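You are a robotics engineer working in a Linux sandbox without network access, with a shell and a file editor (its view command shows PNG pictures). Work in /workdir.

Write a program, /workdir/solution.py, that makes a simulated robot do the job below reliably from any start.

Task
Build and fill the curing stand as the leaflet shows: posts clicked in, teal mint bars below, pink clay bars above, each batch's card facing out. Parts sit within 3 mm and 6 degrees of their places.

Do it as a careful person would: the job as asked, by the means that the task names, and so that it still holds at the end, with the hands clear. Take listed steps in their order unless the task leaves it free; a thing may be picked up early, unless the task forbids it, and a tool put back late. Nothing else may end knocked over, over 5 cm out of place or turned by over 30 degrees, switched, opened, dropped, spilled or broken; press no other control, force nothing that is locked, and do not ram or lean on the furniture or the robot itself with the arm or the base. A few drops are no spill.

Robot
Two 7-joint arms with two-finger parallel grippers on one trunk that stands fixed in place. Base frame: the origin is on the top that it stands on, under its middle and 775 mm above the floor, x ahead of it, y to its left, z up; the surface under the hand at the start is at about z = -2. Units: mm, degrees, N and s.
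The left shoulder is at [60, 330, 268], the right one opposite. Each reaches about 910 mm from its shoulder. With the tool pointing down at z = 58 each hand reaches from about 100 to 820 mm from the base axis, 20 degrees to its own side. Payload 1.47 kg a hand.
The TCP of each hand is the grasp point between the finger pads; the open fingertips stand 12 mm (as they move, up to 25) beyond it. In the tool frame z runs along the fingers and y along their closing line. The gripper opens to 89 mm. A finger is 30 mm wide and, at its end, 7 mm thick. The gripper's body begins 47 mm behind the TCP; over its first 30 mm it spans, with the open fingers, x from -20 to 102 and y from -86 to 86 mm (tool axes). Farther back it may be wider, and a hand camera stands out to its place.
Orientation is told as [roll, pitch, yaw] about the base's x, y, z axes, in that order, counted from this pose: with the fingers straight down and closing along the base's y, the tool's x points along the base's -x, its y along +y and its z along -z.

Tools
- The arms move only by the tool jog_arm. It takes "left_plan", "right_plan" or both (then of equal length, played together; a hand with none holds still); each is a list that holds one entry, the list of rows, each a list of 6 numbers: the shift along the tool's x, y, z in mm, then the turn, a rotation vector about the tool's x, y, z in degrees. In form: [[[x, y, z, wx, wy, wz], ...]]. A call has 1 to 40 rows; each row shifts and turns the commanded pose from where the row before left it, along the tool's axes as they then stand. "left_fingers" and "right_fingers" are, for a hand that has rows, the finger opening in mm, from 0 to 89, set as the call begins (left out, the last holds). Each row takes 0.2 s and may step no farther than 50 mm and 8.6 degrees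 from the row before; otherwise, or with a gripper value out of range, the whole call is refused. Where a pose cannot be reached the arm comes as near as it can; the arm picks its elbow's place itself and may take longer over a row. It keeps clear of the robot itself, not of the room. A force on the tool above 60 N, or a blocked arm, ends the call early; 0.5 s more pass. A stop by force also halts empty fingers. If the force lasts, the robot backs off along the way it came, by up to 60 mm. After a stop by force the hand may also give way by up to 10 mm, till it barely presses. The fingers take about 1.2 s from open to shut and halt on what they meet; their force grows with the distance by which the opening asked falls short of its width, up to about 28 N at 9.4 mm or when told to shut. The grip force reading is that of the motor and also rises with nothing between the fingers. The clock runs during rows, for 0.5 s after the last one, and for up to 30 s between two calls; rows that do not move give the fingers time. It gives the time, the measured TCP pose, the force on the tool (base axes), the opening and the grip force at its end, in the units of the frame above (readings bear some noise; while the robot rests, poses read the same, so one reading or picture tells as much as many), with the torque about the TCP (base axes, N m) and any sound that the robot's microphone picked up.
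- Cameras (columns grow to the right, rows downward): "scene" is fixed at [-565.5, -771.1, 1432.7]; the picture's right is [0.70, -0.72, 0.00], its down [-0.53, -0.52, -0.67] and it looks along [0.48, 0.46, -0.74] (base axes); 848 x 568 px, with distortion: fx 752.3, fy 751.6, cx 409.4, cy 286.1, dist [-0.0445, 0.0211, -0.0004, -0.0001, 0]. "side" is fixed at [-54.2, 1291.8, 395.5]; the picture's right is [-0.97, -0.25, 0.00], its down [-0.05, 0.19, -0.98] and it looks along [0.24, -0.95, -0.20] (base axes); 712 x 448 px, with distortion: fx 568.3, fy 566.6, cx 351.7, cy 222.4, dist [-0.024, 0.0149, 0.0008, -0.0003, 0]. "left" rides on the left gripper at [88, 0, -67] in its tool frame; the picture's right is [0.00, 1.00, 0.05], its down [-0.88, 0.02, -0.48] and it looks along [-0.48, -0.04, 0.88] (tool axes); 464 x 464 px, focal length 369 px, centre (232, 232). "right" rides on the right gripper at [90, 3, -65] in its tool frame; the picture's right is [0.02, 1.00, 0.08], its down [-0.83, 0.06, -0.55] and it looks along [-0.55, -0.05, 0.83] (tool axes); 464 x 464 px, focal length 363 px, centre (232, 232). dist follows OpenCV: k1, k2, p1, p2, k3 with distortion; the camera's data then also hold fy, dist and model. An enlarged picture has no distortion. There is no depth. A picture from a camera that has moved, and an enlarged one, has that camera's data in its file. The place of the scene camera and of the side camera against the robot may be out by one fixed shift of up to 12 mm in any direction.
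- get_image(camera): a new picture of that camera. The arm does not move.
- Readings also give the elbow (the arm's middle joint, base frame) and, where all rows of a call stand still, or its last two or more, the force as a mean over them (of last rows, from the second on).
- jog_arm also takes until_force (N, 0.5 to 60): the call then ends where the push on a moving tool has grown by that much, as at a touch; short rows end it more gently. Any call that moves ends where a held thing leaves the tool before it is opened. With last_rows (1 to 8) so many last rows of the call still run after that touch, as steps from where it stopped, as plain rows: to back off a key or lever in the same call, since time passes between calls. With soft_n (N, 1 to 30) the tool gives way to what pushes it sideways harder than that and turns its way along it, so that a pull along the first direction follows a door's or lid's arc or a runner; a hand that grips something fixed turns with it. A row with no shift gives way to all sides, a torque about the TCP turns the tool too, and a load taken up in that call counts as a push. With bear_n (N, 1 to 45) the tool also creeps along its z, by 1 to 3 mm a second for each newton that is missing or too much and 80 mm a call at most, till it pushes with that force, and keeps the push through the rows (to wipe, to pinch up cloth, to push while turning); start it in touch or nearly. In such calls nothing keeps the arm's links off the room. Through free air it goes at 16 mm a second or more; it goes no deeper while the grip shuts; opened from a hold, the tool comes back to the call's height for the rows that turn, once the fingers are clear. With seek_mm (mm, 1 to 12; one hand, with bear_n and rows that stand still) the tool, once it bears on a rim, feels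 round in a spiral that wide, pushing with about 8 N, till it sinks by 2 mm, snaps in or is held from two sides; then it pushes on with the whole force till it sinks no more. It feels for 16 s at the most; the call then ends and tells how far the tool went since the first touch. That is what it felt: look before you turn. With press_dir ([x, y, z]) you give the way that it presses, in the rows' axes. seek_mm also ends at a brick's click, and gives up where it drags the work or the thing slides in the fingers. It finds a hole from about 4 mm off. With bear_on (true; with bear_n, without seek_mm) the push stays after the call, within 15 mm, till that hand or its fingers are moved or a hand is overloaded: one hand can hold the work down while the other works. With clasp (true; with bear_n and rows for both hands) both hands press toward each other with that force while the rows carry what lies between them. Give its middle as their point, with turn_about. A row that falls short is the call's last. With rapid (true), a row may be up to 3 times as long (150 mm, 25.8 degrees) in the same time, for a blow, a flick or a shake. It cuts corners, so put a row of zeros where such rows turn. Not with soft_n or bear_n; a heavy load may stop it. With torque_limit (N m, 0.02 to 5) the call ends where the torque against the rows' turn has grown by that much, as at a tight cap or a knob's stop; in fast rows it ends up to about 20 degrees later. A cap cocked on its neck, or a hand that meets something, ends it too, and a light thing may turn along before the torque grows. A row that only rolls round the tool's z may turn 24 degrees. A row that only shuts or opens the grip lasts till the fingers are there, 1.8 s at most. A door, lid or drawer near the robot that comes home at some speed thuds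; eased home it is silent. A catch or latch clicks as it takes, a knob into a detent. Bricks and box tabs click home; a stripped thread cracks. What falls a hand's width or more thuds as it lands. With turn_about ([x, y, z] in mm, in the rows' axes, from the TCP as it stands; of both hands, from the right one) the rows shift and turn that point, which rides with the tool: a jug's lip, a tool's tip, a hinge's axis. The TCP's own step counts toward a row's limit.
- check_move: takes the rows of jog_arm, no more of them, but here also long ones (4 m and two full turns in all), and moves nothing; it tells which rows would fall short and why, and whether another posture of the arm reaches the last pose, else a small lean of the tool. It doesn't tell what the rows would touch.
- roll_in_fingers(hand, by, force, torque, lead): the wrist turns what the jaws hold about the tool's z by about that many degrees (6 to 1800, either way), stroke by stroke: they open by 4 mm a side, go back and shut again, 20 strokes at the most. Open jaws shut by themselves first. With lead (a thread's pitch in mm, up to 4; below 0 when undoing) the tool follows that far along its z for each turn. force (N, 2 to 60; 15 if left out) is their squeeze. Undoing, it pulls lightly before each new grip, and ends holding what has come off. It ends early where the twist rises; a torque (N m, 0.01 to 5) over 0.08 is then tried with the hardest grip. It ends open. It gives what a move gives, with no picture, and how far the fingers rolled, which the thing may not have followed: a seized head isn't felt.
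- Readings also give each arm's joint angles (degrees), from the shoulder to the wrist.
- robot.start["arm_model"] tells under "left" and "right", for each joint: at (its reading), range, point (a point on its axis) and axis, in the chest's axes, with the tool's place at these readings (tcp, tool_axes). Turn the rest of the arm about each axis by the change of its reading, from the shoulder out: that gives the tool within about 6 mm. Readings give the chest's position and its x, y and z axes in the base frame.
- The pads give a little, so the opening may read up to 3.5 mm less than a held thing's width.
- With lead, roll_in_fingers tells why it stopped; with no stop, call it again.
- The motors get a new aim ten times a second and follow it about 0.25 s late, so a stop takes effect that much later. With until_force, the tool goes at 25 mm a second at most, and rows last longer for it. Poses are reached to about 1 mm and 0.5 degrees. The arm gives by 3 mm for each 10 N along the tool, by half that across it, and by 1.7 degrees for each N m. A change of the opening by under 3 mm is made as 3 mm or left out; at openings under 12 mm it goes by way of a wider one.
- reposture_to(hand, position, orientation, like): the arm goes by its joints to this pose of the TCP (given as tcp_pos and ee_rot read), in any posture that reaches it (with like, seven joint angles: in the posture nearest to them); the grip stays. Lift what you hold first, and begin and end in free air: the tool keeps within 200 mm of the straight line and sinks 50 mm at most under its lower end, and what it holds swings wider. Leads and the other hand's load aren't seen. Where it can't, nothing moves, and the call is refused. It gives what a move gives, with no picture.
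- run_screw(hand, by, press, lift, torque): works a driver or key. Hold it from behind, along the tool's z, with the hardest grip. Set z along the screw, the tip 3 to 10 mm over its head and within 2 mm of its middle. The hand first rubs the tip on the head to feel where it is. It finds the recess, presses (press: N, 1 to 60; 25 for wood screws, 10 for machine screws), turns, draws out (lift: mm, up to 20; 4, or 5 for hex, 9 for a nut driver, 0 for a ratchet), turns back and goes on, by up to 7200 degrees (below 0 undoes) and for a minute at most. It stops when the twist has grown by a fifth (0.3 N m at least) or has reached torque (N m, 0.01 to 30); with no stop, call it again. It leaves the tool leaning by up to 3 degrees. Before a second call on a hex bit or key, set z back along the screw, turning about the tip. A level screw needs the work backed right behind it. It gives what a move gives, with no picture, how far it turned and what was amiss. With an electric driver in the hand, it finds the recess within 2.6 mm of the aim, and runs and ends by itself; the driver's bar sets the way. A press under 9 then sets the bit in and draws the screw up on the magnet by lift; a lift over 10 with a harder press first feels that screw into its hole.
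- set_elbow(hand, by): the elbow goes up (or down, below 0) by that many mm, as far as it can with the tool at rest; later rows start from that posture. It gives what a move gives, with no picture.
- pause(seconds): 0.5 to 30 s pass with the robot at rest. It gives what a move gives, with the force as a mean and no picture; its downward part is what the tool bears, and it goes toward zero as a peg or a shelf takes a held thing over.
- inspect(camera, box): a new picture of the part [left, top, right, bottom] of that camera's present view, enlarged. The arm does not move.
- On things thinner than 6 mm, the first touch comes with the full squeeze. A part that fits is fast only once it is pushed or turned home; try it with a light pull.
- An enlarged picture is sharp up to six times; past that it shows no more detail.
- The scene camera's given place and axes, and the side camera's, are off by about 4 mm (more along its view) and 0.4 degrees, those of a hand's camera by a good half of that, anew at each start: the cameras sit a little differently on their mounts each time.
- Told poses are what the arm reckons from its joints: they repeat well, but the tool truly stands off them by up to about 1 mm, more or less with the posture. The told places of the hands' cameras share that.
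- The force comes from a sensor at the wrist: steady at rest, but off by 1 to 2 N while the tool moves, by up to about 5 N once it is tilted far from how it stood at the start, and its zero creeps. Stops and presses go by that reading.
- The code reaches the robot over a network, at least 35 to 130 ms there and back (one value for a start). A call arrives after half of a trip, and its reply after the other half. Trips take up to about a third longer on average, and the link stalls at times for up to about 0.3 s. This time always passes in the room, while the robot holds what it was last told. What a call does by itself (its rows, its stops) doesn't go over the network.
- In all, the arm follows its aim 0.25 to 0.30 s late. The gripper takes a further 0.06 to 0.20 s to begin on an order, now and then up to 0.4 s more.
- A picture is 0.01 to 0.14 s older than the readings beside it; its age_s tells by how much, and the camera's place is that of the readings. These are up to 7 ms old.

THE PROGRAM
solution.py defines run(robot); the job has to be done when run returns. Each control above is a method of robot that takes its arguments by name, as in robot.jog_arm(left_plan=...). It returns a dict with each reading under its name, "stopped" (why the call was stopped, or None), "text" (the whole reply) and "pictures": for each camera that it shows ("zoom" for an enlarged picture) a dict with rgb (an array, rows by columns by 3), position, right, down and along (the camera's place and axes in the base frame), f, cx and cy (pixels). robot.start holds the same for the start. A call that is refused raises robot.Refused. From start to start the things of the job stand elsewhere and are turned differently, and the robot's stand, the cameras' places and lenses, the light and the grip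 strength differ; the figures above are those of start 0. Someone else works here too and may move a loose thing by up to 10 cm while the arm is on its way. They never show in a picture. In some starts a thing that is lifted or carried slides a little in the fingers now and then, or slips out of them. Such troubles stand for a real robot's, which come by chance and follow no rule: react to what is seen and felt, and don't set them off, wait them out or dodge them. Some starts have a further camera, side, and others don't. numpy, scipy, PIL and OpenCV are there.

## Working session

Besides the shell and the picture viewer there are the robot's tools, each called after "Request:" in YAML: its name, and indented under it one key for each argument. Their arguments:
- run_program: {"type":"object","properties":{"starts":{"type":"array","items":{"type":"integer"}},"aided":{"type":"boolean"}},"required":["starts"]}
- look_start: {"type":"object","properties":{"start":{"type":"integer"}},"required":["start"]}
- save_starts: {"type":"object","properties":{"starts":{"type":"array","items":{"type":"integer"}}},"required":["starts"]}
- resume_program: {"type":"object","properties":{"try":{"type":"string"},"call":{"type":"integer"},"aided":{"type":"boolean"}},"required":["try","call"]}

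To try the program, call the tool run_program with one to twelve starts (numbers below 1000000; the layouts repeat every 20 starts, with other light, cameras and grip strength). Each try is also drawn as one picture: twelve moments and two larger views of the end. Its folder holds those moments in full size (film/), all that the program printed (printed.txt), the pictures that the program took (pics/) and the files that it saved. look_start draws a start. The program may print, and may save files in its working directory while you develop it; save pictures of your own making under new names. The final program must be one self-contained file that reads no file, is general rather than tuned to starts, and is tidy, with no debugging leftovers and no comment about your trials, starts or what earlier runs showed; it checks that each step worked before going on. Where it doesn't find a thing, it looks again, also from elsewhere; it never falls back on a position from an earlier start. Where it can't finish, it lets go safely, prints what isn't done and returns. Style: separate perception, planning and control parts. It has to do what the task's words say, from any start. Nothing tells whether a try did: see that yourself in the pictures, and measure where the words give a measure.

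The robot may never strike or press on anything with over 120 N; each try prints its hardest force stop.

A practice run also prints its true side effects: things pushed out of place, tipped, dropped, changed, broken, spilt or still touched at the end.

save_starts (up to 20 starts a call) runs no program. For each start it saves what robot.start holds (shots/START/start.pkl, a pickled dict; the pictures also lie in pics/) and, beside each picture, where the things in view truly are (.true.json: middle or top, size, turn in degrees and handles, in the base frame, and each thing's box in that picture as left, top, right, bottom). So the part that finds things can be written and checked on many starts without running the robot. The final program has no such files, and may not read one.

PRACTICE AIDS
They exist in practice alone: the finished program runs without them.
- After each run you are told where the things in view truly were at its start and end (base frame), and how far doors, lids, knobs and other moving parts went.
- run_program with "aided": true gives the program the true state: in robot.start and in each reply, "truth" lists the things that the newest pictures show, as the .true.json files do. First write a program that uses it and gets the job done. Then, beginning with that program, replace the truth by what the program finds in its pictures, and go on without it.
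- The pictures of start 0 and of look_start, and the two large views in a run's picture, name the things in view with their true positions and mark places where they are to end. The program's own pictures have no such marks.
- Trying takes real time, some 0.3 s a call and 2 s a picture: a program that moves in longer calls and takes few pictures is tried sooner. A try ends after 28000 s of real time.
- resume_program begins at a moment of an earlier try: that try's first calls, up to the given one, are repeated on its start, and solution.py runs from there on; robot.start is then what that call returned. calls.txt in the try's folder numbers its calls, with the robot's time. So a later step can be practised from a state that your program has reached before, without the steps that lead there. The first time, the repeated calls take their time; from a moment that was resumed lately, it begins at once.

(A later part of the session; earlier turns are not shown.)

Request:
run_program:
  starts: [11,12,13,14,15,16,17,18,19,34]
  aided: true

```text
start 11: the program ran to its end; ended at 94 s after 91 calls; force stops 0; side effects: none; picture: runs/009_start11/film.png
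truly, at the start (base frame, mm): upper shelf middle [228.0, 114.0, 6.0], turned 57.0 degrees; mint soap bar middle [403.0, 718.0, 25.0], turned 165.0 degrees; mint soap bar middle [419.0, -79.0, 25.0], turned 46.0 degrees; mint soap bar middle [469.0, 394.0, 25.0], turned 107.0 degrees; mint soap bar middle [234.0, -169.0, 25.0], turned -81.0 degrees; mint soap bar middle [326.0, -93.0, 25.0], turned 93.0 degrees; mint soap bar middle [62.0, 511.0, 25.0], turned 12.0 degrees; mint card middle [445.0, 619.0, 22.0], turned -87.0 degrees; clay soap bar middle [631.0, -200.0, 25.0], turned 121.0 degrees; clay soap bar middle [628.0, 703.0, 25.0], turned 41.0 degrees; clay soap bar middle [702.0, 445.0, 25.0], turned -20.0 degrees; clay soap bar middle [322.0, 530.0, 25.0], turned 168.0 degrees; clay soap bar middle [275.0, -261.0, 25.0], turned -146.0 degrees; clay soap bar middle [651.0, -87.0, 25.0], turned 105.0 degrees; clay card middle [494.0, -241.0, 22.0], turned -87.0 degrees; shelf post middle [485.0, 482.0, 66.0], turned -97.0 degrees
truly, at the end (base frame, mm): upper shelf middle [228.0, 114.0, 6.0], turned 57.0 degrees; mint soap bar middle [403.0, 718.0, 25.0], turned 165.0 degrees; mint soap bar middle [419.0, -79.0, 25.0], turned 46.0 degrees; mint soap bar middle [469.0, 394.0, 25.0], turned 107.0 degrees; mint soap bar middle [234.0, -169.0, 25.0], turned -81.0 degrees; mint soap bar middle [326.0, -93.0, 25.0], turned 93.0 degrees; mint soap bar middle [62.0, 511.0, 25.0], turned 12.0 degrees; mint card middle [445.0, 619.0, 22.0], turned -87.0 degrees; clay soap bar middle [631.0, -200.0, 25.0], turned 121.0 degrees; clay soap bar middle [628.0, 703.0, 25.0], turned 41.0 degrees; clay soap bar middle [702.0, 445.0, 25.0], turned -20.0 degrees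; clay soap bar middle [322.0, 530.0, 25.0], turned 168.0 degrees; clay soap bar middle [275.0, -261.0, 25.0], turned -146.0 degrees; clay soap bar middle [651.0, -87.0, 25.0], turned 105.0 degrees; clay card middle [494.0, -241.0, 22.0], turned -87.0 degrees; shelf post middle [485.0, 482.0, 66.0], turned -97.0 degrees

start 12: the program ran to its end; ended at 94 s after 91 calls; force stops 0; side effects: none; picture: runs/009_start12/film.png
truly, at the start (base frame, mm): upper shelf middle [278.0, -58.0, 4.0], turned -95.0 degrees; mint soap bar middle [605.0, -393.0, 21.0], turned -13.0 degrees; mint soap bar middle [619.0, 281.0, 21.0], turned -110.0 degrees; mint soap bar middle [155.0, -56.0, 21.0], turned 77.0 degrees; mint soap bar middle [407.0, 414.0, 21.0], turned -179.0 degrees; mint soap bar middle [287.0, 285.0, 21.0], turned 73.0 degrees; mint soap bar middle [387.0, 293.0, 21.0], turned -94.0 degrees; mint card middle [489.0, 310.0, 18.0], turned -97.0 degrees; clay soap bar middle [649.0, -281.0, 21.0], turned -109.0 degrees; clay soap bar middle [425.0, 181.0, 21.0], turned 121.0 degrees; clay soap bar middle [346.0, -142.0, 21.0], turned -7.0 degrees; clay soap bar middle [365.0, 203.0, 21.0], turned 166.0 degrees; clay soap bar middle [242.0, -397.0, 21.0], turned 46.0 degrees; clay soap bar middle [421.0, -532.0, 21.0], turned 43.0 degrees; clay card middle [401.0, -456.0, 18.0], turned -97.0 degrees; shelf post middle [514.0, 158.0, 57.0], turned -97.0 degrees
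truly, at the end (base frame, mm): upper shelf middle [278.0, -58.0, 4.0], turned -95.0 degrees; mint soap bar middle [605.0, -393.0, 21.0], turned -13.0 degrees; mint soap bar middle [619.0, 281.0, 21.0], turned -110.0 degrees; mint soap bar middle [155.0, -56.0, 21.0], turned 77.0 degrees; mint soap bar middle [407.0, 414.0, 21.0], turned -179.0 degrees; mint soap bar middle [287.0, 285.0, 21.0], turned 73.0 degrees; mint soap bar middle [387.0, 293.0, 21.0], turned -94.0 degrees; mint card middle [489.0, 310.0, 18.0], turned -97.0 degrees; clay soap bar middle [649.0, -281.0, 21.0], turned -109.0 degrees; clay soap bar middle [425.0, 181.0, 21.0], turned 121.0 degrees; clay soap bar middle [346.0, -142.0, 21.0], turned -7.0 degrees; clay soap bar middle [365.0, 203.0, 21.0], turned 166.0 degrees; clay soap bar middle [242.0, -397.0, 21.0], turned 46.0 degrees; clay soap bar middle [421.0, -532.0, 21.0], turned 43.0 degrees; clay card middle [401.0, -456.0, 18.0], turned -97.0 degrees; shelf post middle [514.0, 158.0, 57.0], turned -97.0 degrees

start 13: the program ran to its end; ended at 66 s after 67 calls; force stops 0; side effects: none; picture: runs/009_start13/film.png
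truly, at the start (base frame, mm): upper shelf middle [377.0, -203.0, 7.0], turned -40.0 degrees; mint soap bar middle [72.0, -146.0, 26.0], turned -133.0 degrees; mint soap bar middle [541.0, -357.0, 26.0], turned 174.0 degrees; mint soap bar middle [104.0, 73.0, 26.0], turned 91.0 degrees; mint soap bar middle [221.0, -24.0, 26.0], turned -103.0 degrees; mint soap bar middle [349.0, -489.0, 26.0], turned 167.0 degrees; mint soap bar middle [163.0, 110.0, 26.0], turned -110.0 degrees; mint card middle [201.0, 272.0, 23.0], turned -47.0 degrees; clay soap bar middle [313.0, -387.0, 26.0], turned -48.0 degrees; clay soap bar middle [45.0, 154.0, 26.0], turned -175.0 degrees; clay soap bar middle [651.0, -274.0, 26.0], turned 74.0 degrees; clay soap bar middle [672.0, -408.0, 26.0], turned 72.0 degrees; clay soap bar middle [737.0, -128.0, 26.0], turned -155.0 degrees; clay soap bar middle [327.0, 412.0, 26.0], turned 1.0 degrees; clay card middle [729.0, -290.0, 23.0], turned -47.0 degrees; shelf post middle [340.0, 197.0, 66.0], turned -47.0 degrees
truly, at the end (base frame, mm): upper shelf middle [377.0, -203.0, 7.0], turned -40.0 degrees; mint soap bar middle [72.0, -146.0, 26.0], turned -133.0 degrees; mint soap bar middle [541.0, -357.0, 26.0], turned 174.0 degrees; mint soap bar middle [104.0, 73.0, 26.0], turned 91.0 degrees; mint soap bar middle [221.0, -24.0, 26.0], turned -103.0 degrees; mint soap bar middle [349.0, -489.0, 26.0], turned 167.0 degrees; mint soap bar middle [163.0, 110.0, 26.0], turned -110.0 degrees; mint card middle [201.0, 272.0, 23.0], turned -47.0 degrees; clay soap bar middle [313.0, -387.0, 26.0], turned -48.0 degrees; clay soap bar middle [45.0, 154.0, 26.0], turned -175.0 degrees; clay soap bar middle [651.0, -274.0, 26.0], turned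 74.0 degrees; clay soap bar middle [672.0, -408.0, 26.0], turned 72.0 degrees; clay soap bar middle [737.0, -128.0, 26.0], turned -155.0 degrees; clay soap bar middle [327.0, 412.0, 26.0], turned 1.0 degrees; clay card middle [729.0, -290.0, 23.0], turned -47.0 degrees; shelf post middle [340.0, 197.0, 66.0], turned -47.0 degrees

start 14: the program ran to its end; ended at 103 s after 92 calls; force stops 0; side effects: none; picture: runs/009_start14/film.png
truly, at the start (base frame, mm): upper shelf middle [219.0, 188.0, 8.0], turned -92.0 degrees; mint soap bar middle [356.0, 398.0, 10.0], turned 121.0 degrees; mint soap bar middle [70.0, -86.0, 25.0], turned -47.0 degrees; mint soap bar middle [332.0, -153.0, 25.0], turned 84.0 degrees; mint soap bar middle [305.0, 460.0, 10.0], turned 125.0 degrees; mint soap bar middle [314.0, 200.0, 25.0], turned 157.0 degrees; mint soap bar middle [393.0, 585.0, 25.0], turned 53.0 degrees; mint card middle [426.0, 511.0, 22.0], turned -91.0 degrees; clay soap bar middle [67.0, 464.0, 25.0], turned 119.0 degrees; clay soap bar middle [340.0, -54.0, 25.0], turned 44.0 degrees; clay soap bar middle [249.0, 469.0, 25.0], turned -16.0 degrees; clay soap bar middle [538.0, -151.0, 25.0], turned 3.0 degrees; clay soap bar middle [320.0, -292.0, 25.0], turned 34.0 degrees; clay card middle [408.0, -228.0, 22.0], turned -91.0 degrees; shelf post middle [464.0, 364.0, 60.0], turned -91.0 degrees; shelf post middle [466.0, 433.0, 60.0], turned -91.0 degrees
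truly, at the end (base frame, mm): upper shelf middle [219.0, 188.0, 8.0], turned -92.0 degrees; mint soap bar middle [356.0, 398.0, 10.0], turned 121.0 degrees; mint soap bar middle [70.0, -86.0, 25.0], turned -47.0 degrees; mint soap bar middle [332.0, -153.0, 25.0], turned 84.0 degrees; mint soap bar middle [305.0, 460.0, 10.0], turned 125.0 degrees; mint soap bar middle [314.0, 200.0, 25.0], turned 157.0 degrees; mint soap bar middle [393.0, 585.0, 25.0], turned 53.0 degrees; mint card middle [426.0, 511.0, 22.0], turned -91.0 degrees; clay soap bar middle [67.0, 464.0, 25.0], turned 119.0 degrees; clay soap bar middle [340.0, -54.0, 25.0], turned 44.0 degrees; clay soap bar middle [193.0, -107.0, 25.0], turned 98.0 degrees; clay soap bar middle [249.0, 469.0, 25.0], turned -16.0 degrees; clay soap bar middle [538.0, -151.0, 25.0], turned 3.0 degrees; clay soap bar middle [320.0, -292.0, 25.0], turned 34.0 degrees; clay card middle [408.0, -228.0, 22.0], turned -91.0 degrees; shelf post middle [464.0, 364.0, 60.0], turned -91.0 degrees

start 15: the program ran to its end; ended at 90 s after 88 calls; force stops 0; side effects: none; picture: runs/009_start15/film.png
truly, at the start (base frame, mm): upper shelf middle [337.0, -36.0, 7.0], turned 89.0 degrees; mint soap bar middle [352.0, 434.0, 25.0], turned -168.0 degrees; mint soap bar middle [634.0, 313.0, 25.0], turned 4.0 degrees; mint soap bar middle [778.0, 368.0, 25.0], turned -28.0 degrees; mint soap bar middle [422.0, -260.0, 25.0], turned -7.0 degrees; mint soap bar middle [309.0, 286.0, 25.0], turned 101.0 degrees; mint soap bar middle [338.0, -305.0, 25.0], turned -28.0 degrees; mint card middle [533.0, 418.0, 23.0], turned -96.0 degrees; clay soap bar middle [369.0, 178.0, 25.0], turned 126.0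 degrees; clay soap bar middle [584.0, -363.0, 25.0], turned 80.0 degrees; clay soap bar middle [177.0, -298.0, 25.0], turned 92.0 degrees; clay soap bar middle [457.0, 316.0, 25.0], turned 32.0 degrees; clay soap bar middle [252.0, -320.0, 25.0], turned -61.0 degrees; clay card middle [449.0, -413.0, 23.0], turned -96.0 degrees; shelf post middle [567.0, 254.0, 64.0], turned -96.0 degrees; shelf post middle [574.0, 323.0, 64.0], turned -96.0 degrees
truly, at the end (base frame, mm): upper shelf middle [337.0, -36.0, 7.0], turned 89.0 degrees; mint soap bar middle [352.0, 434.0, 25.0], turned -168.0 degrees; mint soap bar middle [634.0, 313.0, 25.0], turned 4.0 degrees; mint soap bar middle [778.0, 368.0, 25.0], turned -28.0 degrees; mint soap bar middle [422.0, -260.0, 25.0], turned -7.0 degrees; mint soap bar middle [309.0, 286.0, 25.0], turned 101.0 degrees; mint soap bar middle [338.0, -305.0, 25.0], turned -28.0 degrees; mint card middle [533.0, 418.0, 23.0], turned -96.0 degrees; clay soap bar middle [26.0, -200.0, 25.0], turned -112.0 degrees; clay soap bar middle [369.0, 178.0, 25.0], turned 126.0 degrees; clay soap bar middle [584.0, -363.0, 25.0], turned 80.0 degrees; clay soap bar middle [177.0, -298.0, 25.0], turned 92.0 degrees; clay soap bar middle [457.0, 316.0, 25.0], turned 32.0 degrees; clay soap bar middle [252.0, -320.0, 25.0], turned -61.0 degrees; clay card middle [449.0, -413.0, 23.0], turned -96.0 degrees; shelf post middle [567.0, 254.0, 64.0], turned -96.0 degrees

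start 16: the program ran to its end; ended at 102 s after 90 calls; force stops 0; side effects: none; picture: runs/009_start16/film.png
truly, at the start (base frame, mm): upper shelf middle [293.0, -249.0, 6.0], turned 123.0 degrees; mint soap bar middle [117.0, -75.0, 23.0], turned 34.0 degrees; mint soap bar middle [586.0, -420.0, 23.0], turned 95.0 degrees; mint soap bar middle [834.0, -255.0, 23.0], turned 144.0 degrees; mint soap bar middle [77.0, 72.0, 23.0], turned -46.0 degrees; mint soap bar middle [147.0, 194.0, 23.0], turned 0.0 degrees; mint soap bar middle [649.0, -530.0, 23.0], turned -175.0 degrees; mint card middle [196.0, 239.0, 21.0], turned -45.0 degrees; clay soap bar middle [465.0, -182.0, 23.0], turned 30.0 degrees; clay soap bar middle [303.0, 391.0, 23.0], turned 128.0 degrees; clay soap bar middle [19.0, 155.0, 23.0], turned -101.0 degrees; clay soap bar middle [593.0, -288.0, 23.0], turned 122.0 degrees; clay soap bar middle [253.0, 133.0, 23.0], turned 101.0 degrees; clay soap bar middle [510.0, -356.0, 23.0], turned -122.0 degrees; clay card middle [786.0, -361.0, 21.0], turned -45.0 degrees; shelf post middle [344.0, 156.0, 61.0], turned -45.0 degrees
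truly, at the end (base frame, mm): upper shelf middle [293.0, -249.0, 6.0], turned 123.0 degrees; mint soap bar middle [117.0, -75.0, 23.0], turned 34.0 degrees; mint soap bar middle [586.0, -420.0, 23.0], turned 95.0 degrees; mint soap bar middle [834.0, -255.0, 23.0], turned 144.0 degrees; mint soap bar middle [77.0, 72.0, 23.0], turned -46.0 degrees; mint soap bar middle [147.0, 194.0, 23.0], turned 0.0 degrees; mint soap bar middle [649.0, -530.0, 23.0], turned -175.0 degrees; mint card middle [196.0, 239.0, 21.0], turned -45.0 degrees; clay soap bar middle [465.0, -182.0, 23.0], turned 30.0 degrees; clay soap bar middle [303.0, 391.0, 23.0], turned 128.0 degrees; clay soap bar middle [19.0, 155.0, 23.0], turned -101.0 degrees; clay soap bar middle [593.0, -288.0, 23.0], turned 122.0 degrees; clay soap bar middle [253.0, 133.0, 23.0], turned 101.0 degrees; clay soap bar middle [510.0, -356.0, 23.0], turned -122.0 degrees; clay card middle [786.0, -361.0, 21.0], turned -45.0 degrees; shelf post middle [344.0, 156.0, 61.0], turned -45.0 degrees

start 17: the program ran to its end; ended at 95 s after 90 calls; force stops 0; side effects: none; picture: runs/009_start17/film.png
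truly, at the start (base frame, mm): upper shelf middle [218.0, 134.0, 4.0], turned 67.0 degrees; mint soap bar middle [318.0, 336.0, 23.0], turned 120.0 degrees; mint soap bar middle [109.0, -92.0, 23.0], turned -52.0 degrees; mint soap bar middle [307.0, 517.0, 23.0], turned -85.0 degrees; mint soap bar middle [268.0, -171.0, 23.0], turned 9.0 degrees; mint soap bar middle [395.0, 630.0, 23.0], turned 75.0 degrees; mint soap bar middle [351.0, -89.0, 23.0], turned 67.0 degrees; mint card middle [529.0, 514.0, 21.0], turned -95.0 degrees; clay soap bar middle [418.0, 327.0, 23.0], turned 116.0 degrees; clay soap bar middle [404.0, -222.0, 23.0], turned -109.0 degrees; clay soap bar middle [357.0, 440.0, 23.0], turned -14.0 degrees; clay soap bar middle [534.0, 598.0, 23.0], turned -59.0 degrees; clay soap bar middle [177.0, -246.0, 23.0], turned -147.0 degrees; clay soap bar middle [600.0, -264.0, 23.0], turned -75.0 degrees; clay card middle [458.0, -310.0, 21.0], turned -95.0 degrees; shelf post middle [563.0, 352.0, 64.0], turned -95.0 degrees
truly, at the end (base frame, mm): upper shelf middle [218.0, 134.0, 4.0], turned 67.0 degrees; mint soap bar middle [318.0, 336.0, 23.0], turned 120.0 degrees; mint soap bar middle [109.0, -92.0, 23.0], turned -52.0 degrees; mint soap bar middle [307.0, 517.0, 23.0], turned -85.0 degrees; mint soap bar middle [268.0, -171.0, 23.0], turned 9.0 degrees; mint soap bar middle [395.0, 630.0, 23.0], turned 75.0 degrees; mint soap bar middle [351.0, -89.0, 23.0], turned 67.0 degrees; mint card middle [529.0, 514.0, 21.0], turned -95.0 degrees; clay soap bar middle [418.0, 327.0, 23.0], turned 116.0 degrees; clay soap bar middle [404.0, -222.0, 23.0], turned -109.0 degrees; clay soap bar middle [357.0, 440.0, 23.0], turned -14.0 degrees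; clay soap bar middle [534.0, 598.0, 23.0], turned -59.0 degrees; clay soap bar middle [177.0, -246.0, 23.0], turned -147.0 degrees; clay soap bar middle [600.0, -264.0, 23.0], turned -75.0 degrees; clay card middle [458.0, -310.0, 21.0], turned -95.0 degrees; shelf post middle [563.0, 352.0, 64.0], turned -95.0 degrees

start 18: the program ran to its end; ended at 100 s after 93 calls; force stops 0; side effects: none; picture: runs/009_start18/film.png
truly, at the start (base frame, mm): upper shelf middle [294.0, -121.0, 9.0], turned -86.0 degrees; mint soap bar middle [368.0, 311.0, 26.0], turned 48.0 degrees; mint soap bar middle [291.0, -492.0, 26.0], turned 65.0 degrees; mint soap bar middle [166.0, -98.0, 26.0], turned 9.0 degrees; mint soap bar middle [261.0, 345.0, 26.0], turned -82.0 degrees; mint soap bar middle [147.0, 264.0, 26.0], turned 105.0 degrees; mint soap bar middle [219.0, 231.0, 26.0], turned -72.0 degrees; mint card middle [461.0, 349.0, 23.0], turned -84.0 degrees; clay soap bar middle [457.0, -443.0, 26.0], turned -90.0 degrees; clay soap bar middle [374.0, 77.0, 26.0], turned -127.0 degrees; clay soap bar middle [600.0, 328.0, 26.0], turned 137.0 degrees; clay soap bar middle [407.0, -231.0, 26.0], turned -50.0 degrees; clay soap bar middle [752.0, -278.0, 26.0], turned 45.0 degrees; clay soap bar middle [384.0, -425.0, 26.0], turned 156.0 degrees; clay card middle [551.0, -477.0, 23.0], turned -84.0 degrees; shelf post middle [530.0, 196.0, 63.0], turned -84.0 degrees
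truly, at the end (base frame, mm): upper shelf middle [294.0, -121.0, 9.0], turned -86.0 degrees; mint soap bar middle [368.0, 311.0, 26.0], turned 48.0 degrees; mint soap bar middle [291.0, -492.0, 26.0], turned 65.0 degrees; mint soap bar middle [166.0, -98.0, 26.0], turned 9.0 degrees; mint soap bar middle [261.0, 345.0, 26.0], turned -82.0 degrees; mint soap bar middle [147.0, 264.0, 26.0], turned 105.0 degrees; mint soap bar middle [219.0, 231.0, 26.0], turned -72.0 degrees; mint card middle [461.0, 349.0, 23.0], turned -84.0 degrees; clay soap bar middle [457.0, -443.0, 26.0], turned -90.0 degrees; clay soap bar middle [374.0, 77.0, 26.0], turned -127.0 degrees; clay soap bar middle [600.0, 328.0, 26.0], turned 137.0 degrees; clay soap bar middle [407.0, -231.0, 26.0], turned -50.0 degrees; clay soap bar middle [752.0, -278.0, 26.0], turned 45.0 degrees; clay soap bar middle [384.0, -425.0, 26.0], turned 156.0 degrees; clay card middle [551.0, -477.0, 23.0], turned -84.0 degrees; shelf post middle [530.0, 196.0, 63.0], turned -84.0 degrees

start 19: the program ran to its end; ended at 76 s after 70 calls; force stops 0; side effects: none; picture: runs/009_start19/film.png
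truly, at the start (base frame, mm): upper shelf middle [331.0, -219.0, 4.0], turned -90.0 degrees; mint soap bar middle [656.0, -701.0, 23.0], turned 24.0 degrees; mint soap bar middle [169.0, -82.0, 23.0], turned 49.0 degrees; mint soap bar middle [441.0, -516.0, 23.0], turned 63.0 degrees; mint soap bar middle [410.0, -161.0, 23.0], turned -3.0 degrees; mint soap bar middle [719.0, -472.0, 23.0], turned 136.0 degrees; mint soap bar middle [169.0, 19.0, 23.0], turned -14.0 degrees; mint card middle [466.0, 212.0, 20.0], turned -84.0 degrees; clay soap bar middle [431.0, 14.0, 23.0], turned 159.0 degrees; clay soap bar middle [342.0, 249.0, 23.0], turned -84.0 degrees; clay soap bar middle [201.0, -153.0, 23.0], turned 105.0 degrees; clay soap bar middle [370.0, -623.0, 23.0], turned -70.0 degrees; clay soap bar middle [204.0, 252.0, 23.0], turned 72.0 degrees; clay soap bar middle [387.0, -434.0, 23.0], turned -80.0 degrees; clay card middle [554.0, -608.0, 20.0], turned -84.0 degrees; shelf post middle [531.0, 60.0, 62.0], turned -84.0 degrees
truly, at the end (base frame, mm): upper shelf middle [331.0, -219.0, 4.0], turned -90.0 degrees; mint soap bar middle [656.0, -701.0, 23.0], turned 24.0 degrees; mint soap bar middle [169.0, -82.0, 23.0], turned 49.0 degrees; mint soap bar middle [441.0, -516.0, 23.0], turned 63.0 degrees; mint soap bar middle [410.0, -161.0, 23.0], turned -3.0 degrees; mint soap bar middle [719.0, -472.0, 23.0], turned 136.0 degrees; mint soap bar middle [169.0, 19.0, 23.0], turned -14.0 degrees; mint card middle [466.0, 212.0, 20.0], turned -84.0 degrees; clay soap bar middle [431.0, 14.0, 23.0], turned 159.0 degrees; clay soap bar middle [342.0, 249.0, 23.0], turned -84.0 degrees; clay soap bar middle [201.0, -153.0, 23.0], turned 105.0 degrees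; clay soap bar middle [370.0, -623.0, 23.0], turned -70.0 degrees; clay soap bar middle [204.0, 252.0, 23.0], turned 72.0 degrees; clay soap bar middle [387.0, -434.0, 23.0], turned -80.0 degrees; clay card middle [554.0, -608.0, 20.0], turned -84.0 degrees; shelf post middle [531.0, 60.0, 62.0], turned -84.0 degrees

start 34: the program ran to its end; ended at 91 s after 90 calls; force stops 0; side effects: none; picture: runs/009_start34/film.png
truly, at the start (base frame, mm): upper shelf middle [219.0, 188.0, 8.0], turned -92.0 degrees; mint soap bar middle [370.0, 398.0, 10.0], turned 127.0 degrees; mint soap bar middle [70.0, -86.0, 25.0], turned -47.0 degrees; mint soap bar middle [332.0, -153.0, 25.0], turned 84.0 degrees; mint soap bar middle [309.0, 440.0, 25.0], turned -67.0 degrees; mint soap bar middle [314.0, 200.0, 25.0], turned 157.0 degrees; mint soap bar middle [393.0, 585.0, 25.0], turned 53.0 degrees; mint card middle [426.0, 511.0, 22.0], turned -91.0 degrees; clay soap bar middle [67.0, 464.0, 25.0], turned 119.0 degrees; clay soap bar middle [340.0, -54.0, 25.0], turned 44.0 degrees; clay soap bar middle [193.0, -107.0, 25.0], turned 98.0 degrees; clay soap bar middle [252.0, 468.0, 25.0], turned -13.0 degrees; clay soap bar middle [538.0, -151.0, 25.0], turned 3.0 degrees; clay soap bar middle [320.0, -292.0, 25.0], turned 34.0 degrees; clay card middle [408.0, -228.0, 22.0], turned -91.0 degrees; shelf post middle [464.0, 364.0, 60.0], turned -91.0 degrees
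truly, at the end (base frame, mm): upper shelf middle [219.0, 188.0, 8.0], turned -92.0 degrees; mint soap bar middle [370.0, 398.0, 10.0], turned 127.0 degrees; mint soap bar middle [70.0, -86.0, 25.0], turned -47.0 degrees; mint soap bar middle [332.0, -153.0, 25.0], turned 84.0 degrees; mint soap bar middle [309.0, 440.0, 25.0], turned -67.0 degrees; mint soap bar middle [314.0, 200.0, 25.0], turned 157.0 degrees; mint soap bar middle [393.0, 585.0, 25.0], turned 53.0 degrees; mint card middle [426.0, 511.0, 22.0], turned -91.0 degrees; clay soap bar middle [67.0, 464.0, 25.0], turned 119.0 degrees; clay soap bar middle [340.0, -54.0, 25.0], turned 44.0 degrees; clay soap bar middle [193.0, -107.0, 25.0], turned 98.0 degrees; clay soap bar middle [252.0, 468.0, 25.0], turned -13.0 degrees; clay soap bar middle [538.0, -151.0, 25.0], turned 3.0 degrees; clay soap bar middle [320.0, -292.0, 25.0], turned 34.0 degrees; clay card middle [408.0, -228.0, 22.0], turned -91.0 degrees; shelf post middle [464.0, 364.0, 60.0], turned -91.0 degrees
```

```bash
cd /workdir && ls && wc -l src/*.py dev/*.py && cat src/00_head.py src/10_geometry.py
```

```text
dev
pics
runs
shots
solution.py
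src
start0
t_truth.py
v
   17 src/00_head.py
  115 src/10_geometry.py
   50 src/20_robot_model.py
   85 src/21_chain.py
  130 src/30_view.py
  149 src/50_space.py
  134 src/60_arm.py
   25 dev/armfit.py
   50 dev/ba0.py
   43 dev/base0.py
   23 dev/kin0.py
   18 dev/lib.py
   37 dev/mini.py
    8 dev/mont.py
    8 dev/o1.py
   24 dev/ortho0.py
   57 dev/tail_data.py
  973 total
"""Builds and fills the soap curing stand with two arms.

The leaflet's order is kept: mint bars and mint card, posts, upper shelf, clay bars, clay card.
The file has five parts: geometry, part models, perception, planning and control.
Lengths are in mm, angles in degrees, and a pose is a 4 x 4 matrix in the base frame.
"""
import itertools
from dataclasses import dataclass, field
from functools import cached_property

import cv2
import numpy as np
from scipy import ndimage
from scipy.optimize import least_squares
from scipy.sparse import csgraph
from scipy.spatial.transform import Rotation

# ======================================================================================
# Geometry
# ======================================================================================

HANDS = ("left", "right")
EX, EY, EZ = np.eye(3)
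TOOL_DOWN = np.diag([-1.0, 1.0, -1.0, 1.0])
CORNER_SIGNS = np.array(list(itertools.product((-1.0, 1.0), repeat=3)))


def unit(vectors):
    vectors = np.asarray(vectors, float)
    return vectors / np.maximum(np.linalg.norm(vectors, axis=-1, keepdims=True), 1e-9)


def wrap(angle, period=360.0):
    return (angle + period / 2) % period - period / 2


def heading(vector):
    return float(np.degrees(np.arctan2(vector[1], vector[0])))


def shift(x=0.0, y=0.0, z=0.0):
    pose = np.eye(4)
    pose[:3, 3] = x, y, z
    return pose


def turn(x=0.0, y=0.0, z=0.0):
    """The pose that turns by a rotation vector."""
    pose = np.eye(4)
    pose[:3, :3] = cv2.Rodrigues(np.radians(np.array([x, y, z], float)))[0]
    return pose


def nudge(step):
    """The pose for three shifts and a rotation vector."""
    return shift(*step[:3]) @ turn(*step[3:6])


def inverse(pose):
    result = np.eye(4)
    result[:3, :3] = pose[:3, :3].T
    result[:3, 3] = -pose[:3, :3].T @ pose[:3, 3]
    return result


def step_between(start, end):
    """The six numbers for which start @ nudge(step) is end."""
    relative = inverse(start) @ end
    return np.r_[relative[:3, 3], Rotation.from_matrix(relative[:3, :3]).as_rotvec(degrees=True)]


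def blend(start, end, share):
    return start @ nudge(share * step_between(start, end))


def apply(pose, points):
    return np.asarray(points, float) @ pose[:3, :3].T + pose[:3, 3]


def origin(pose):
    return pose[:3, 3]


def level_pose(position, yaw):
    return shift(*position) @ turn(z=yaw)


def tool_pose(position, yaw, pitch=0.0):
    """Fingers down; a positive pitch brings the hand's camera to look more steeply down."""
    return level_pose(position, yaw) @ turn(y=pitch) @ TOOL_DOWN


def raised(pose, height):
    return shift(z=height) @ pose


def angle_between(a, b):
    return float(np.degrees(np.arccos(np.clip(unit(a) @ unit(b), -1.0, 1.0))))


@dataclass(eq=False)
class Box:
    """A cuboid around the origin of its pose."""
    pose: np.ndarray
    size: np.ndarray

    @classmethod
    def spanning(cls, frame, low, high):
        low, high = np.array(low, float), np.array(high, float)
        return cls(frame @ shift(*(low + high) / 2), abs(high - low))

    def corners(self):
        return apply(self.pose, CORNER_SIGNS * self.size / 2)

    def distance(self, points):
        """Signed distance of points from the surface."""
        beyond = abs((points - origin(self.pose)) @ self.pose[:3, :3]) - self.size / 2
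        return np.linalg.norm(np.maximum(beyond, 0), axis=-1) + np.minimum(beyond.max(-1), 0)

    def surface(self, spacing):
        """Points that cover the faces."""
        axes = [np.linspace(-1, 1, max(2, int(np.ceil(side / spacing)) + 1)) for side in self.size]
        grid = np.stack(np.meshgrid(*axes, indexing="ij"), -1).reshape(-1, 3)
        return apply(self.pose, grid[abs(grid).max(1) == 1] * self.size / 2)

    def grown(self, margin):
        return Box(self.pose, self.size + 2 * margin)

    def moved(self, pose):
        return Box(pose @ self.pose, self.size)
```

```bash
cd /workdir && cat src/20_robot_model.py src/21_chain.py src/30_view.py
```

```text
# ======================================================================================
# Models of the robot and the parts
# ======================================================================================

FULL_OPENING = 89.0
PAD_WIDTH = 30.0

# Balls that cover an arm: link, centre in the link's frame, radius.
ARM_BALLS = np.array([
    (0, 0, 0, -235, 48), (0, 0, 0, -190, 47), (0, 0, 0, -145, 47), (0, 0, 0, -100, 48),
    (0, 0, 18, -55, 50), (0, 0, -18, -55, 50), (0, 0, 40, 0, 50), (0, 0, -40, 0, 50),
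    (1, 0, 22, 60, 48), (1, 0, -22, 60, 48), (1, 0, 0, 120, 52), (1, 0, 0, 170, 48),
    (2, 0, 0, 220, 50), (2, 30, 0, 265, 58), (3, 0, 40, 0, 48), (3, 0, -40, 0, 48),
    (3, -45, 25, 55, 48), (3, -45, -25, 55, 48), (3, -77, 0, 115, 50), (3, -77, 0, 180, 45),
    (4, 0, 0, -105, 45), (4, 0, 0, -50, 50), (5, 0, 33, 0, 44), (5, 0, -33, 0, 44),
    (5, -40, 0, 5, 52), (5, -76, 0, 15, 44), (5, -76, 0, 70, 42)], float)
COLUMN_BALLS, WRIST_BALLS = slice(0, 12), slice(22, None)
HAND_BALLS = np.array([(0, 0, -120, 56), (0, 0, -70, 58), (0, 55, -50, 36), (0, -55, -50, 36),
                       (0, 32, 0, 34), (0, -32, 0, 34), (90, 0, -78, 30), (58, 0, -105, 20)], float)
MAST_BALLS = np.array([(-22, 0, 25, 58), (-22, 0, 75, 58), (-95, 0, 110, 45), (-150, 0, 110, 40)]
                      + [(-25 - 0.2 * (z - 100), 0, z, 32) for z in range(130, 900, 45)]
                      + [(-130, y, 900, 90) for y in (-50, 50)], float)


def fingertip_depth(opening):
    """How far the fingertips stand beyond the TCP; they swing on links."""
    return np.sqrt(55.0 ** 2 - (opening / 2 - 9.3) ** 2) - 30.0


def finger_boxes(opening):
    """Pads, their backs and the knuckles in the tool frame."""
    tip, inner, boxes = fingertip_depth(opening), opening / 2, []
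    for side in (1, -1):
        for half_width, start, end, top, bottom in ((15, 0, 6.5, -39, 0), (9, 5, 12.5, -39, -6),
                                                    (15.5, 1.5, 17, -62, -38)):
            boxes.append(Box.spanning(np.eye(4), (-half_width, side * (inner + start), tip + top),
                                      (half_width, side * (inner + end), tip + bottom)))
    return boxes


def hand_boxes(opening):
    """Links, body and camera of a gripper in the tool frame."""
    tip, inner = fingertip_depth(opening), opening / 2
    spans = [((-26, -54, -95), (34, 54, -42)), ((-38, -52, -150), (38, 52, -95)),
             ((-57, -22, -119), (-30, 22, -80)), ((68, -22, -100), (112, 22, -52)),
             ((35, -10, -128), (80, 10, -88))]
    spans += [((-8, side * (inner + 12), -86), (8, side * (50 + 0.8 * inner), tip - 50)) for side in (1, -1)]
    return [Box.spanning(np.eye(4), low, high) for low, high in spans]


class Chain:
    """Kinematics of one arm. All methods take stacks of postures, one in each row."""
    LINKS = np.array([[0, 0, 0], [0, 0, 0], [52.5, 0, 293], [-77.5, 0, 342.5],
                      [0, 0, 0], [-76, 0, 97], [0, 0, 150]], float)

    def __init__(self, model, chest):
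        self.shoulder = np.array(model["point"][0]) + chest
        self.limits = np.array(model["range"])
        self.sense = np.ones(7)
        self.sense[::2] = np.sign(model["axis"][0][2])

    def frames(self, joints):
        """Axes of each link, and the point where it ends."""
        angles = np.radians(np.atleast_2d(joints) * self.sense)
        axes = np.tile(np.eye(3), (len(angles), 1, 1))
        point = np.tile(self.shoulder, (len(angles), 1))
        all_axes, ends = [], []
        for index, link in enumerate(self.LINKS):
            a, b = (2, 0) if index % 2 else (0, 1)
            cos, sin = np.cos(angles[:, index, None]), np.sin(angles[:, index, None])
            first, second = axes[:, :, a], axes[:, :, b]
            axes = axes.copy()
            axes[:, :, a], axes[:, :, b] = cos * first + sin * second, cos * second - sin * first
            point = point + axes @ link
            all_axes.append(axes)
            ends.append(point)
        return np.stack(all_axes, 1), np.stack(ends, 1)

    def tool(self, joints):
        axes, ends = self.frames(joints)
        poses = np.tile(np.eye(4), (len(axes), 1, 1))
        poses[:, :3, :3] = axes[:, 6] * [-1, -1, 1]
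        poses[:, :3, 3] = ends[:, 6]
        return poses

    def balls(self, joints):
        """Centres of the balls that cover the arm."""
        axes, ends = self.frames(joints)
        links = ARM_BALLS[:, 0].astype(int)
        return ends[:, np.maximum(links - 1, 0)] + np.einsum("nbij,bj->nbi", axes[:, links], ARM_BALLS[:, 1:4])

    def body(self, joints):
        """Centre and radius of each ball that covers the arm and its hand in one posture."""
        hand = apply(self.tool(joints)[0], HAND_BALLS[:, :3])
        return np.r_[np.c_[self.balls(joints)[0], ARM_BALLS[:, 4]], np.c_[hand, HAND_BALLS[:, 3]]]

    def solve(self, pose, seeds, keep_elbow=False, rounds=25):
        """The postures nearest to the seeds that give the pose, and which of them do."""
        joints = np.array(np.atleast_2d(seeds), float)
        for _ in range(rounds):
            axes, ends = self.frames(joints)
            twist = pose[:3, :3] @ (axes[:, 6] * [-1, -1, 1]).transpose(0, 2, 1)
            error = np.c_[(origin(pose) - ends[:, 6]) / 1000, Rotation.from_matrix(twist).as_rotvec()]
            reached = abs(error).max(1) < 3e-4
            if reached.all():
                break
            spins = np.stack([axes[:, i, :, 1 if i % 2 else 2] for i in range(7)], 1) * self.sense[:, None]
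            levers = (ends[:, 6:] - ends[:, [0, 0, 1, 2, 3, 4, 5]]) / 1000
            columns = np.concatenate([np.cross(spins, levers), spins], 2)
            if keep_elbow:
                columns[:, 2] = 0
            normal = columns.transpose(0, 2, 1) @ columns + 2e-5 * np.eye(6)
            change = np.degrees(columns @ np.linalg.solve(normal, error[:, :, None]))[:, :, 0]
            joints += change / np.maximum(1, abs(change).max(1, keepdims=True) / 25)
        return joints, reached

    def slack(self, joints):
        """How far each joint is from the nearer end of its range."""
        return np.minimum(joints - self.limits[:, 0], self.limits[:, 1] - joints)

    def postures(self, pose):
        """Elbow-up postures for a pose, with the elbow swung out by different amounts."""
        swings = np.array([0, 15, -15, 30, -30, 50, -50, 75, -75], float)
        flange = origin(pose) - self.LINKS[6, 2] * pose[:3, 2] - self.shoulder
        reach = np.hypot(flange[0], flange[1])
        lift, fold = (np.interp(reach, [200, 450, 700], ends) for ends in ([-35, 5, 60], [160, 115, 40]))
        seeds = np.array([[heading(flange) - swing, lift, swing, fold, 0, 180 - lift - fold, 0]
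                          for swing in swings]) * self.sense
        local = np.einsum("nij,i->nj", self.tool(seeds)[:, :3, :3], pose[:3, 0])
        seeds[:, 6] = np.degrees(np.arctan2(local[:, 1], local[:, 0])) * self.sense[6]
        joints, reached = self.solve(pose, seeds, keep_elbow=True, rounds=14)
        joints[:, ::2] = wrap(joints[:, ::2])
        return joints[reached & (self.slack(joints).min(1) > 2.5)]


# ======================================================================================
# Perception: pictures
# ======================================================================================

def camera_pose(picture):
    left, _, right = np.linalg.svd(np.c_[picture["right"], picture["down"], picture["along"]])
    pose = shift(*picture["position"])
    pose[:3, :3] = left @ right
    return pose


@dataclass(eq=False)
class Mount:
    """Where a camera is told to sit on its hand, and the correction found for that."""
    told: np.ndarray = field(default_factory=lambda: np.eye(4))
    correction: np.ndarray = field(default_factory=lambda: np.eye(4))

    @property
    def pose(self):
        return self.told @ self.correction


class View:
    """A picture without distortion, with its camera and the parts of the robot that it shows."""

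    def __init__(self, picture, robot_balls, mount=None, opening=None):
        self.focal = np.array([picture["f"], picture.get("fy", picture["f"])], float)
        self.centre = np.array([picture["cx"], picture["cy"]]) - 0.5
        self.rgb = np.ascontiguousarray(picture["rgb"], np.uint8)
        if np.any(picture.get("dist", 0)):
            matrix = np.diag([*self.focal, 1.0])
            matrix[:2, 2] = self.centre
            self.rgb = cv2.undistort(self.rgb, matrix, np.array(picture["dist"], float))
        self.size = np.array(self.rgb.shape[1::-1])
        self.told = camera_pose(picture)
        self.mount = mount or Mount()
        self.opening = opening
        self.robot_balls = robot_balls

    @property
    def on_hand(self):
        return self.opening is not None

    @property
    def pose(self):
        return self.told @ self.mount.correction

    @property
    def eye(self):
        return origin(self.pose)

    @property
    def tool(self):
        return self.told @ inverse(self.mount.told)

    def project(self, points):
        local = apply(inverse(self.pose), points)
        return local[..., :2] / np.maximum(local[..., 2:], 1e-3) * self.focal + self.centre

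    def rays(self, pixels):
        flat = (np.asarray(pixels, float) - self.centre) / self.focal
        return unit(np.concatenate([flat, np.ones_like(flat[..., :1])], -1) @ self.pose[:3, :3].T)

    def on_level(self, pixels, height):
        rays = self.rays(pixels)
        return self.eye + rays * (height - self.eye[2]) / np.minimum(rays[..., 2:], -1e-3)

    def pixels_per_mm(self, point):
        return self.focal[0] / max(apply(inverse(self.pose), point)[2], 1.0)

    def sample(self, image, pixels):
        """Values of an image at pixel positions of any shape; zero outside."""
        flat = np.clip(pixels, -9, 9999).astype(np.float32).reshape(-1, 2)
        padded = np.resize(flat, (-(-max(len(flat), 1) // 1024), 1024, 2))
        values = cv2.remap(image, padded, None, cv2.INTER_LINEAR)
        return values.reshape(-1, *image.shape[2:])[:len(flat)].reshape(pixels.shape[:-1] + image.shape[2:])

    def paint(self, canvas, points, value=1):
        """Fills the outline of the convex body that has these points."""
        local = apply(inverse(self.pose), points)
        front, behind = local[local[:, 2] >= 15], local[local[:, 2] < 15]
        if len(front) and len(behind):
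            share = (front[:, None, 2:] - 15) / (front[:, None, 2:] - behind[:, 2:])
            front = np.r_[front, (front[:, None] + share * (behind - front[:, None])).reshape(-1, 3)]
        if len(front):
            pixels = front[:, :2] / front[:, 2:] * self.focal + self.centre
            cv2.fillConvexPoly(canvas, cv2.convexHull(np.round(pixels * 8).astype(np.int32)), value, shift=3)
        return canvas

    def cover(self, boxes):
        """Which pixels the boxes cover."""
        canvas = np.zeros(self.rgb.shape[:2], np.uint8)
        for box in boxes:
            self.paint(canvas, box.corners())
        return canvas

    @cached_property
    def clear(self):
        """One where the picture does not show the robot."""
        own = finger_boxes(self.opening) + hand_boxes(self.opening)[-2:] if self.on_hand else []
        robot = self.cover([box.grown(1.0).moved(self.tool) for box in own])
        for ball in self.robot_balls:
            if np.linalg.norm(ball[:3] - self.eye) > 1.2 * ball[3]:
                self.paint(robot, ball[:3] + 1.15 * ball[3] * BALL_POINTS)
        robot[[0, -1]] = robot[:, [0, -1]] = 1
        return (1 - robot).astype(np.float32)

    def shows(self, points):
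        return self.sample(self.clear, self.project(points)) > 0.99

    @cached_property
    def colours(self):
        return Colours(self.rgb, self.clear)


BALL_POINTS = unit([step for step in itertools.product((-1, 0, 1), repeat=3) if any(step)])


def hidden(eye, points, boxes):
    """Which points lie behind or inside one of the boxes, seen from the eye."""
    result = np.zeros(len(points), bool)
    for box in boxes:
        start = (eye - origin(box.pose)) @ box.pose[:3, :3]
        way = (points - eye) @ box.pose[:3, :3] + 1e-9
        low, high = (-box.size / 2 - start) / way, (box.size / 2 - start) / way
        enter, leave = np.minimum(low, high).max(1), np.maximum(low, high).min(1)
        result |= (enter < leave) & (enter < 1) & (leave > 0)
    return result
```

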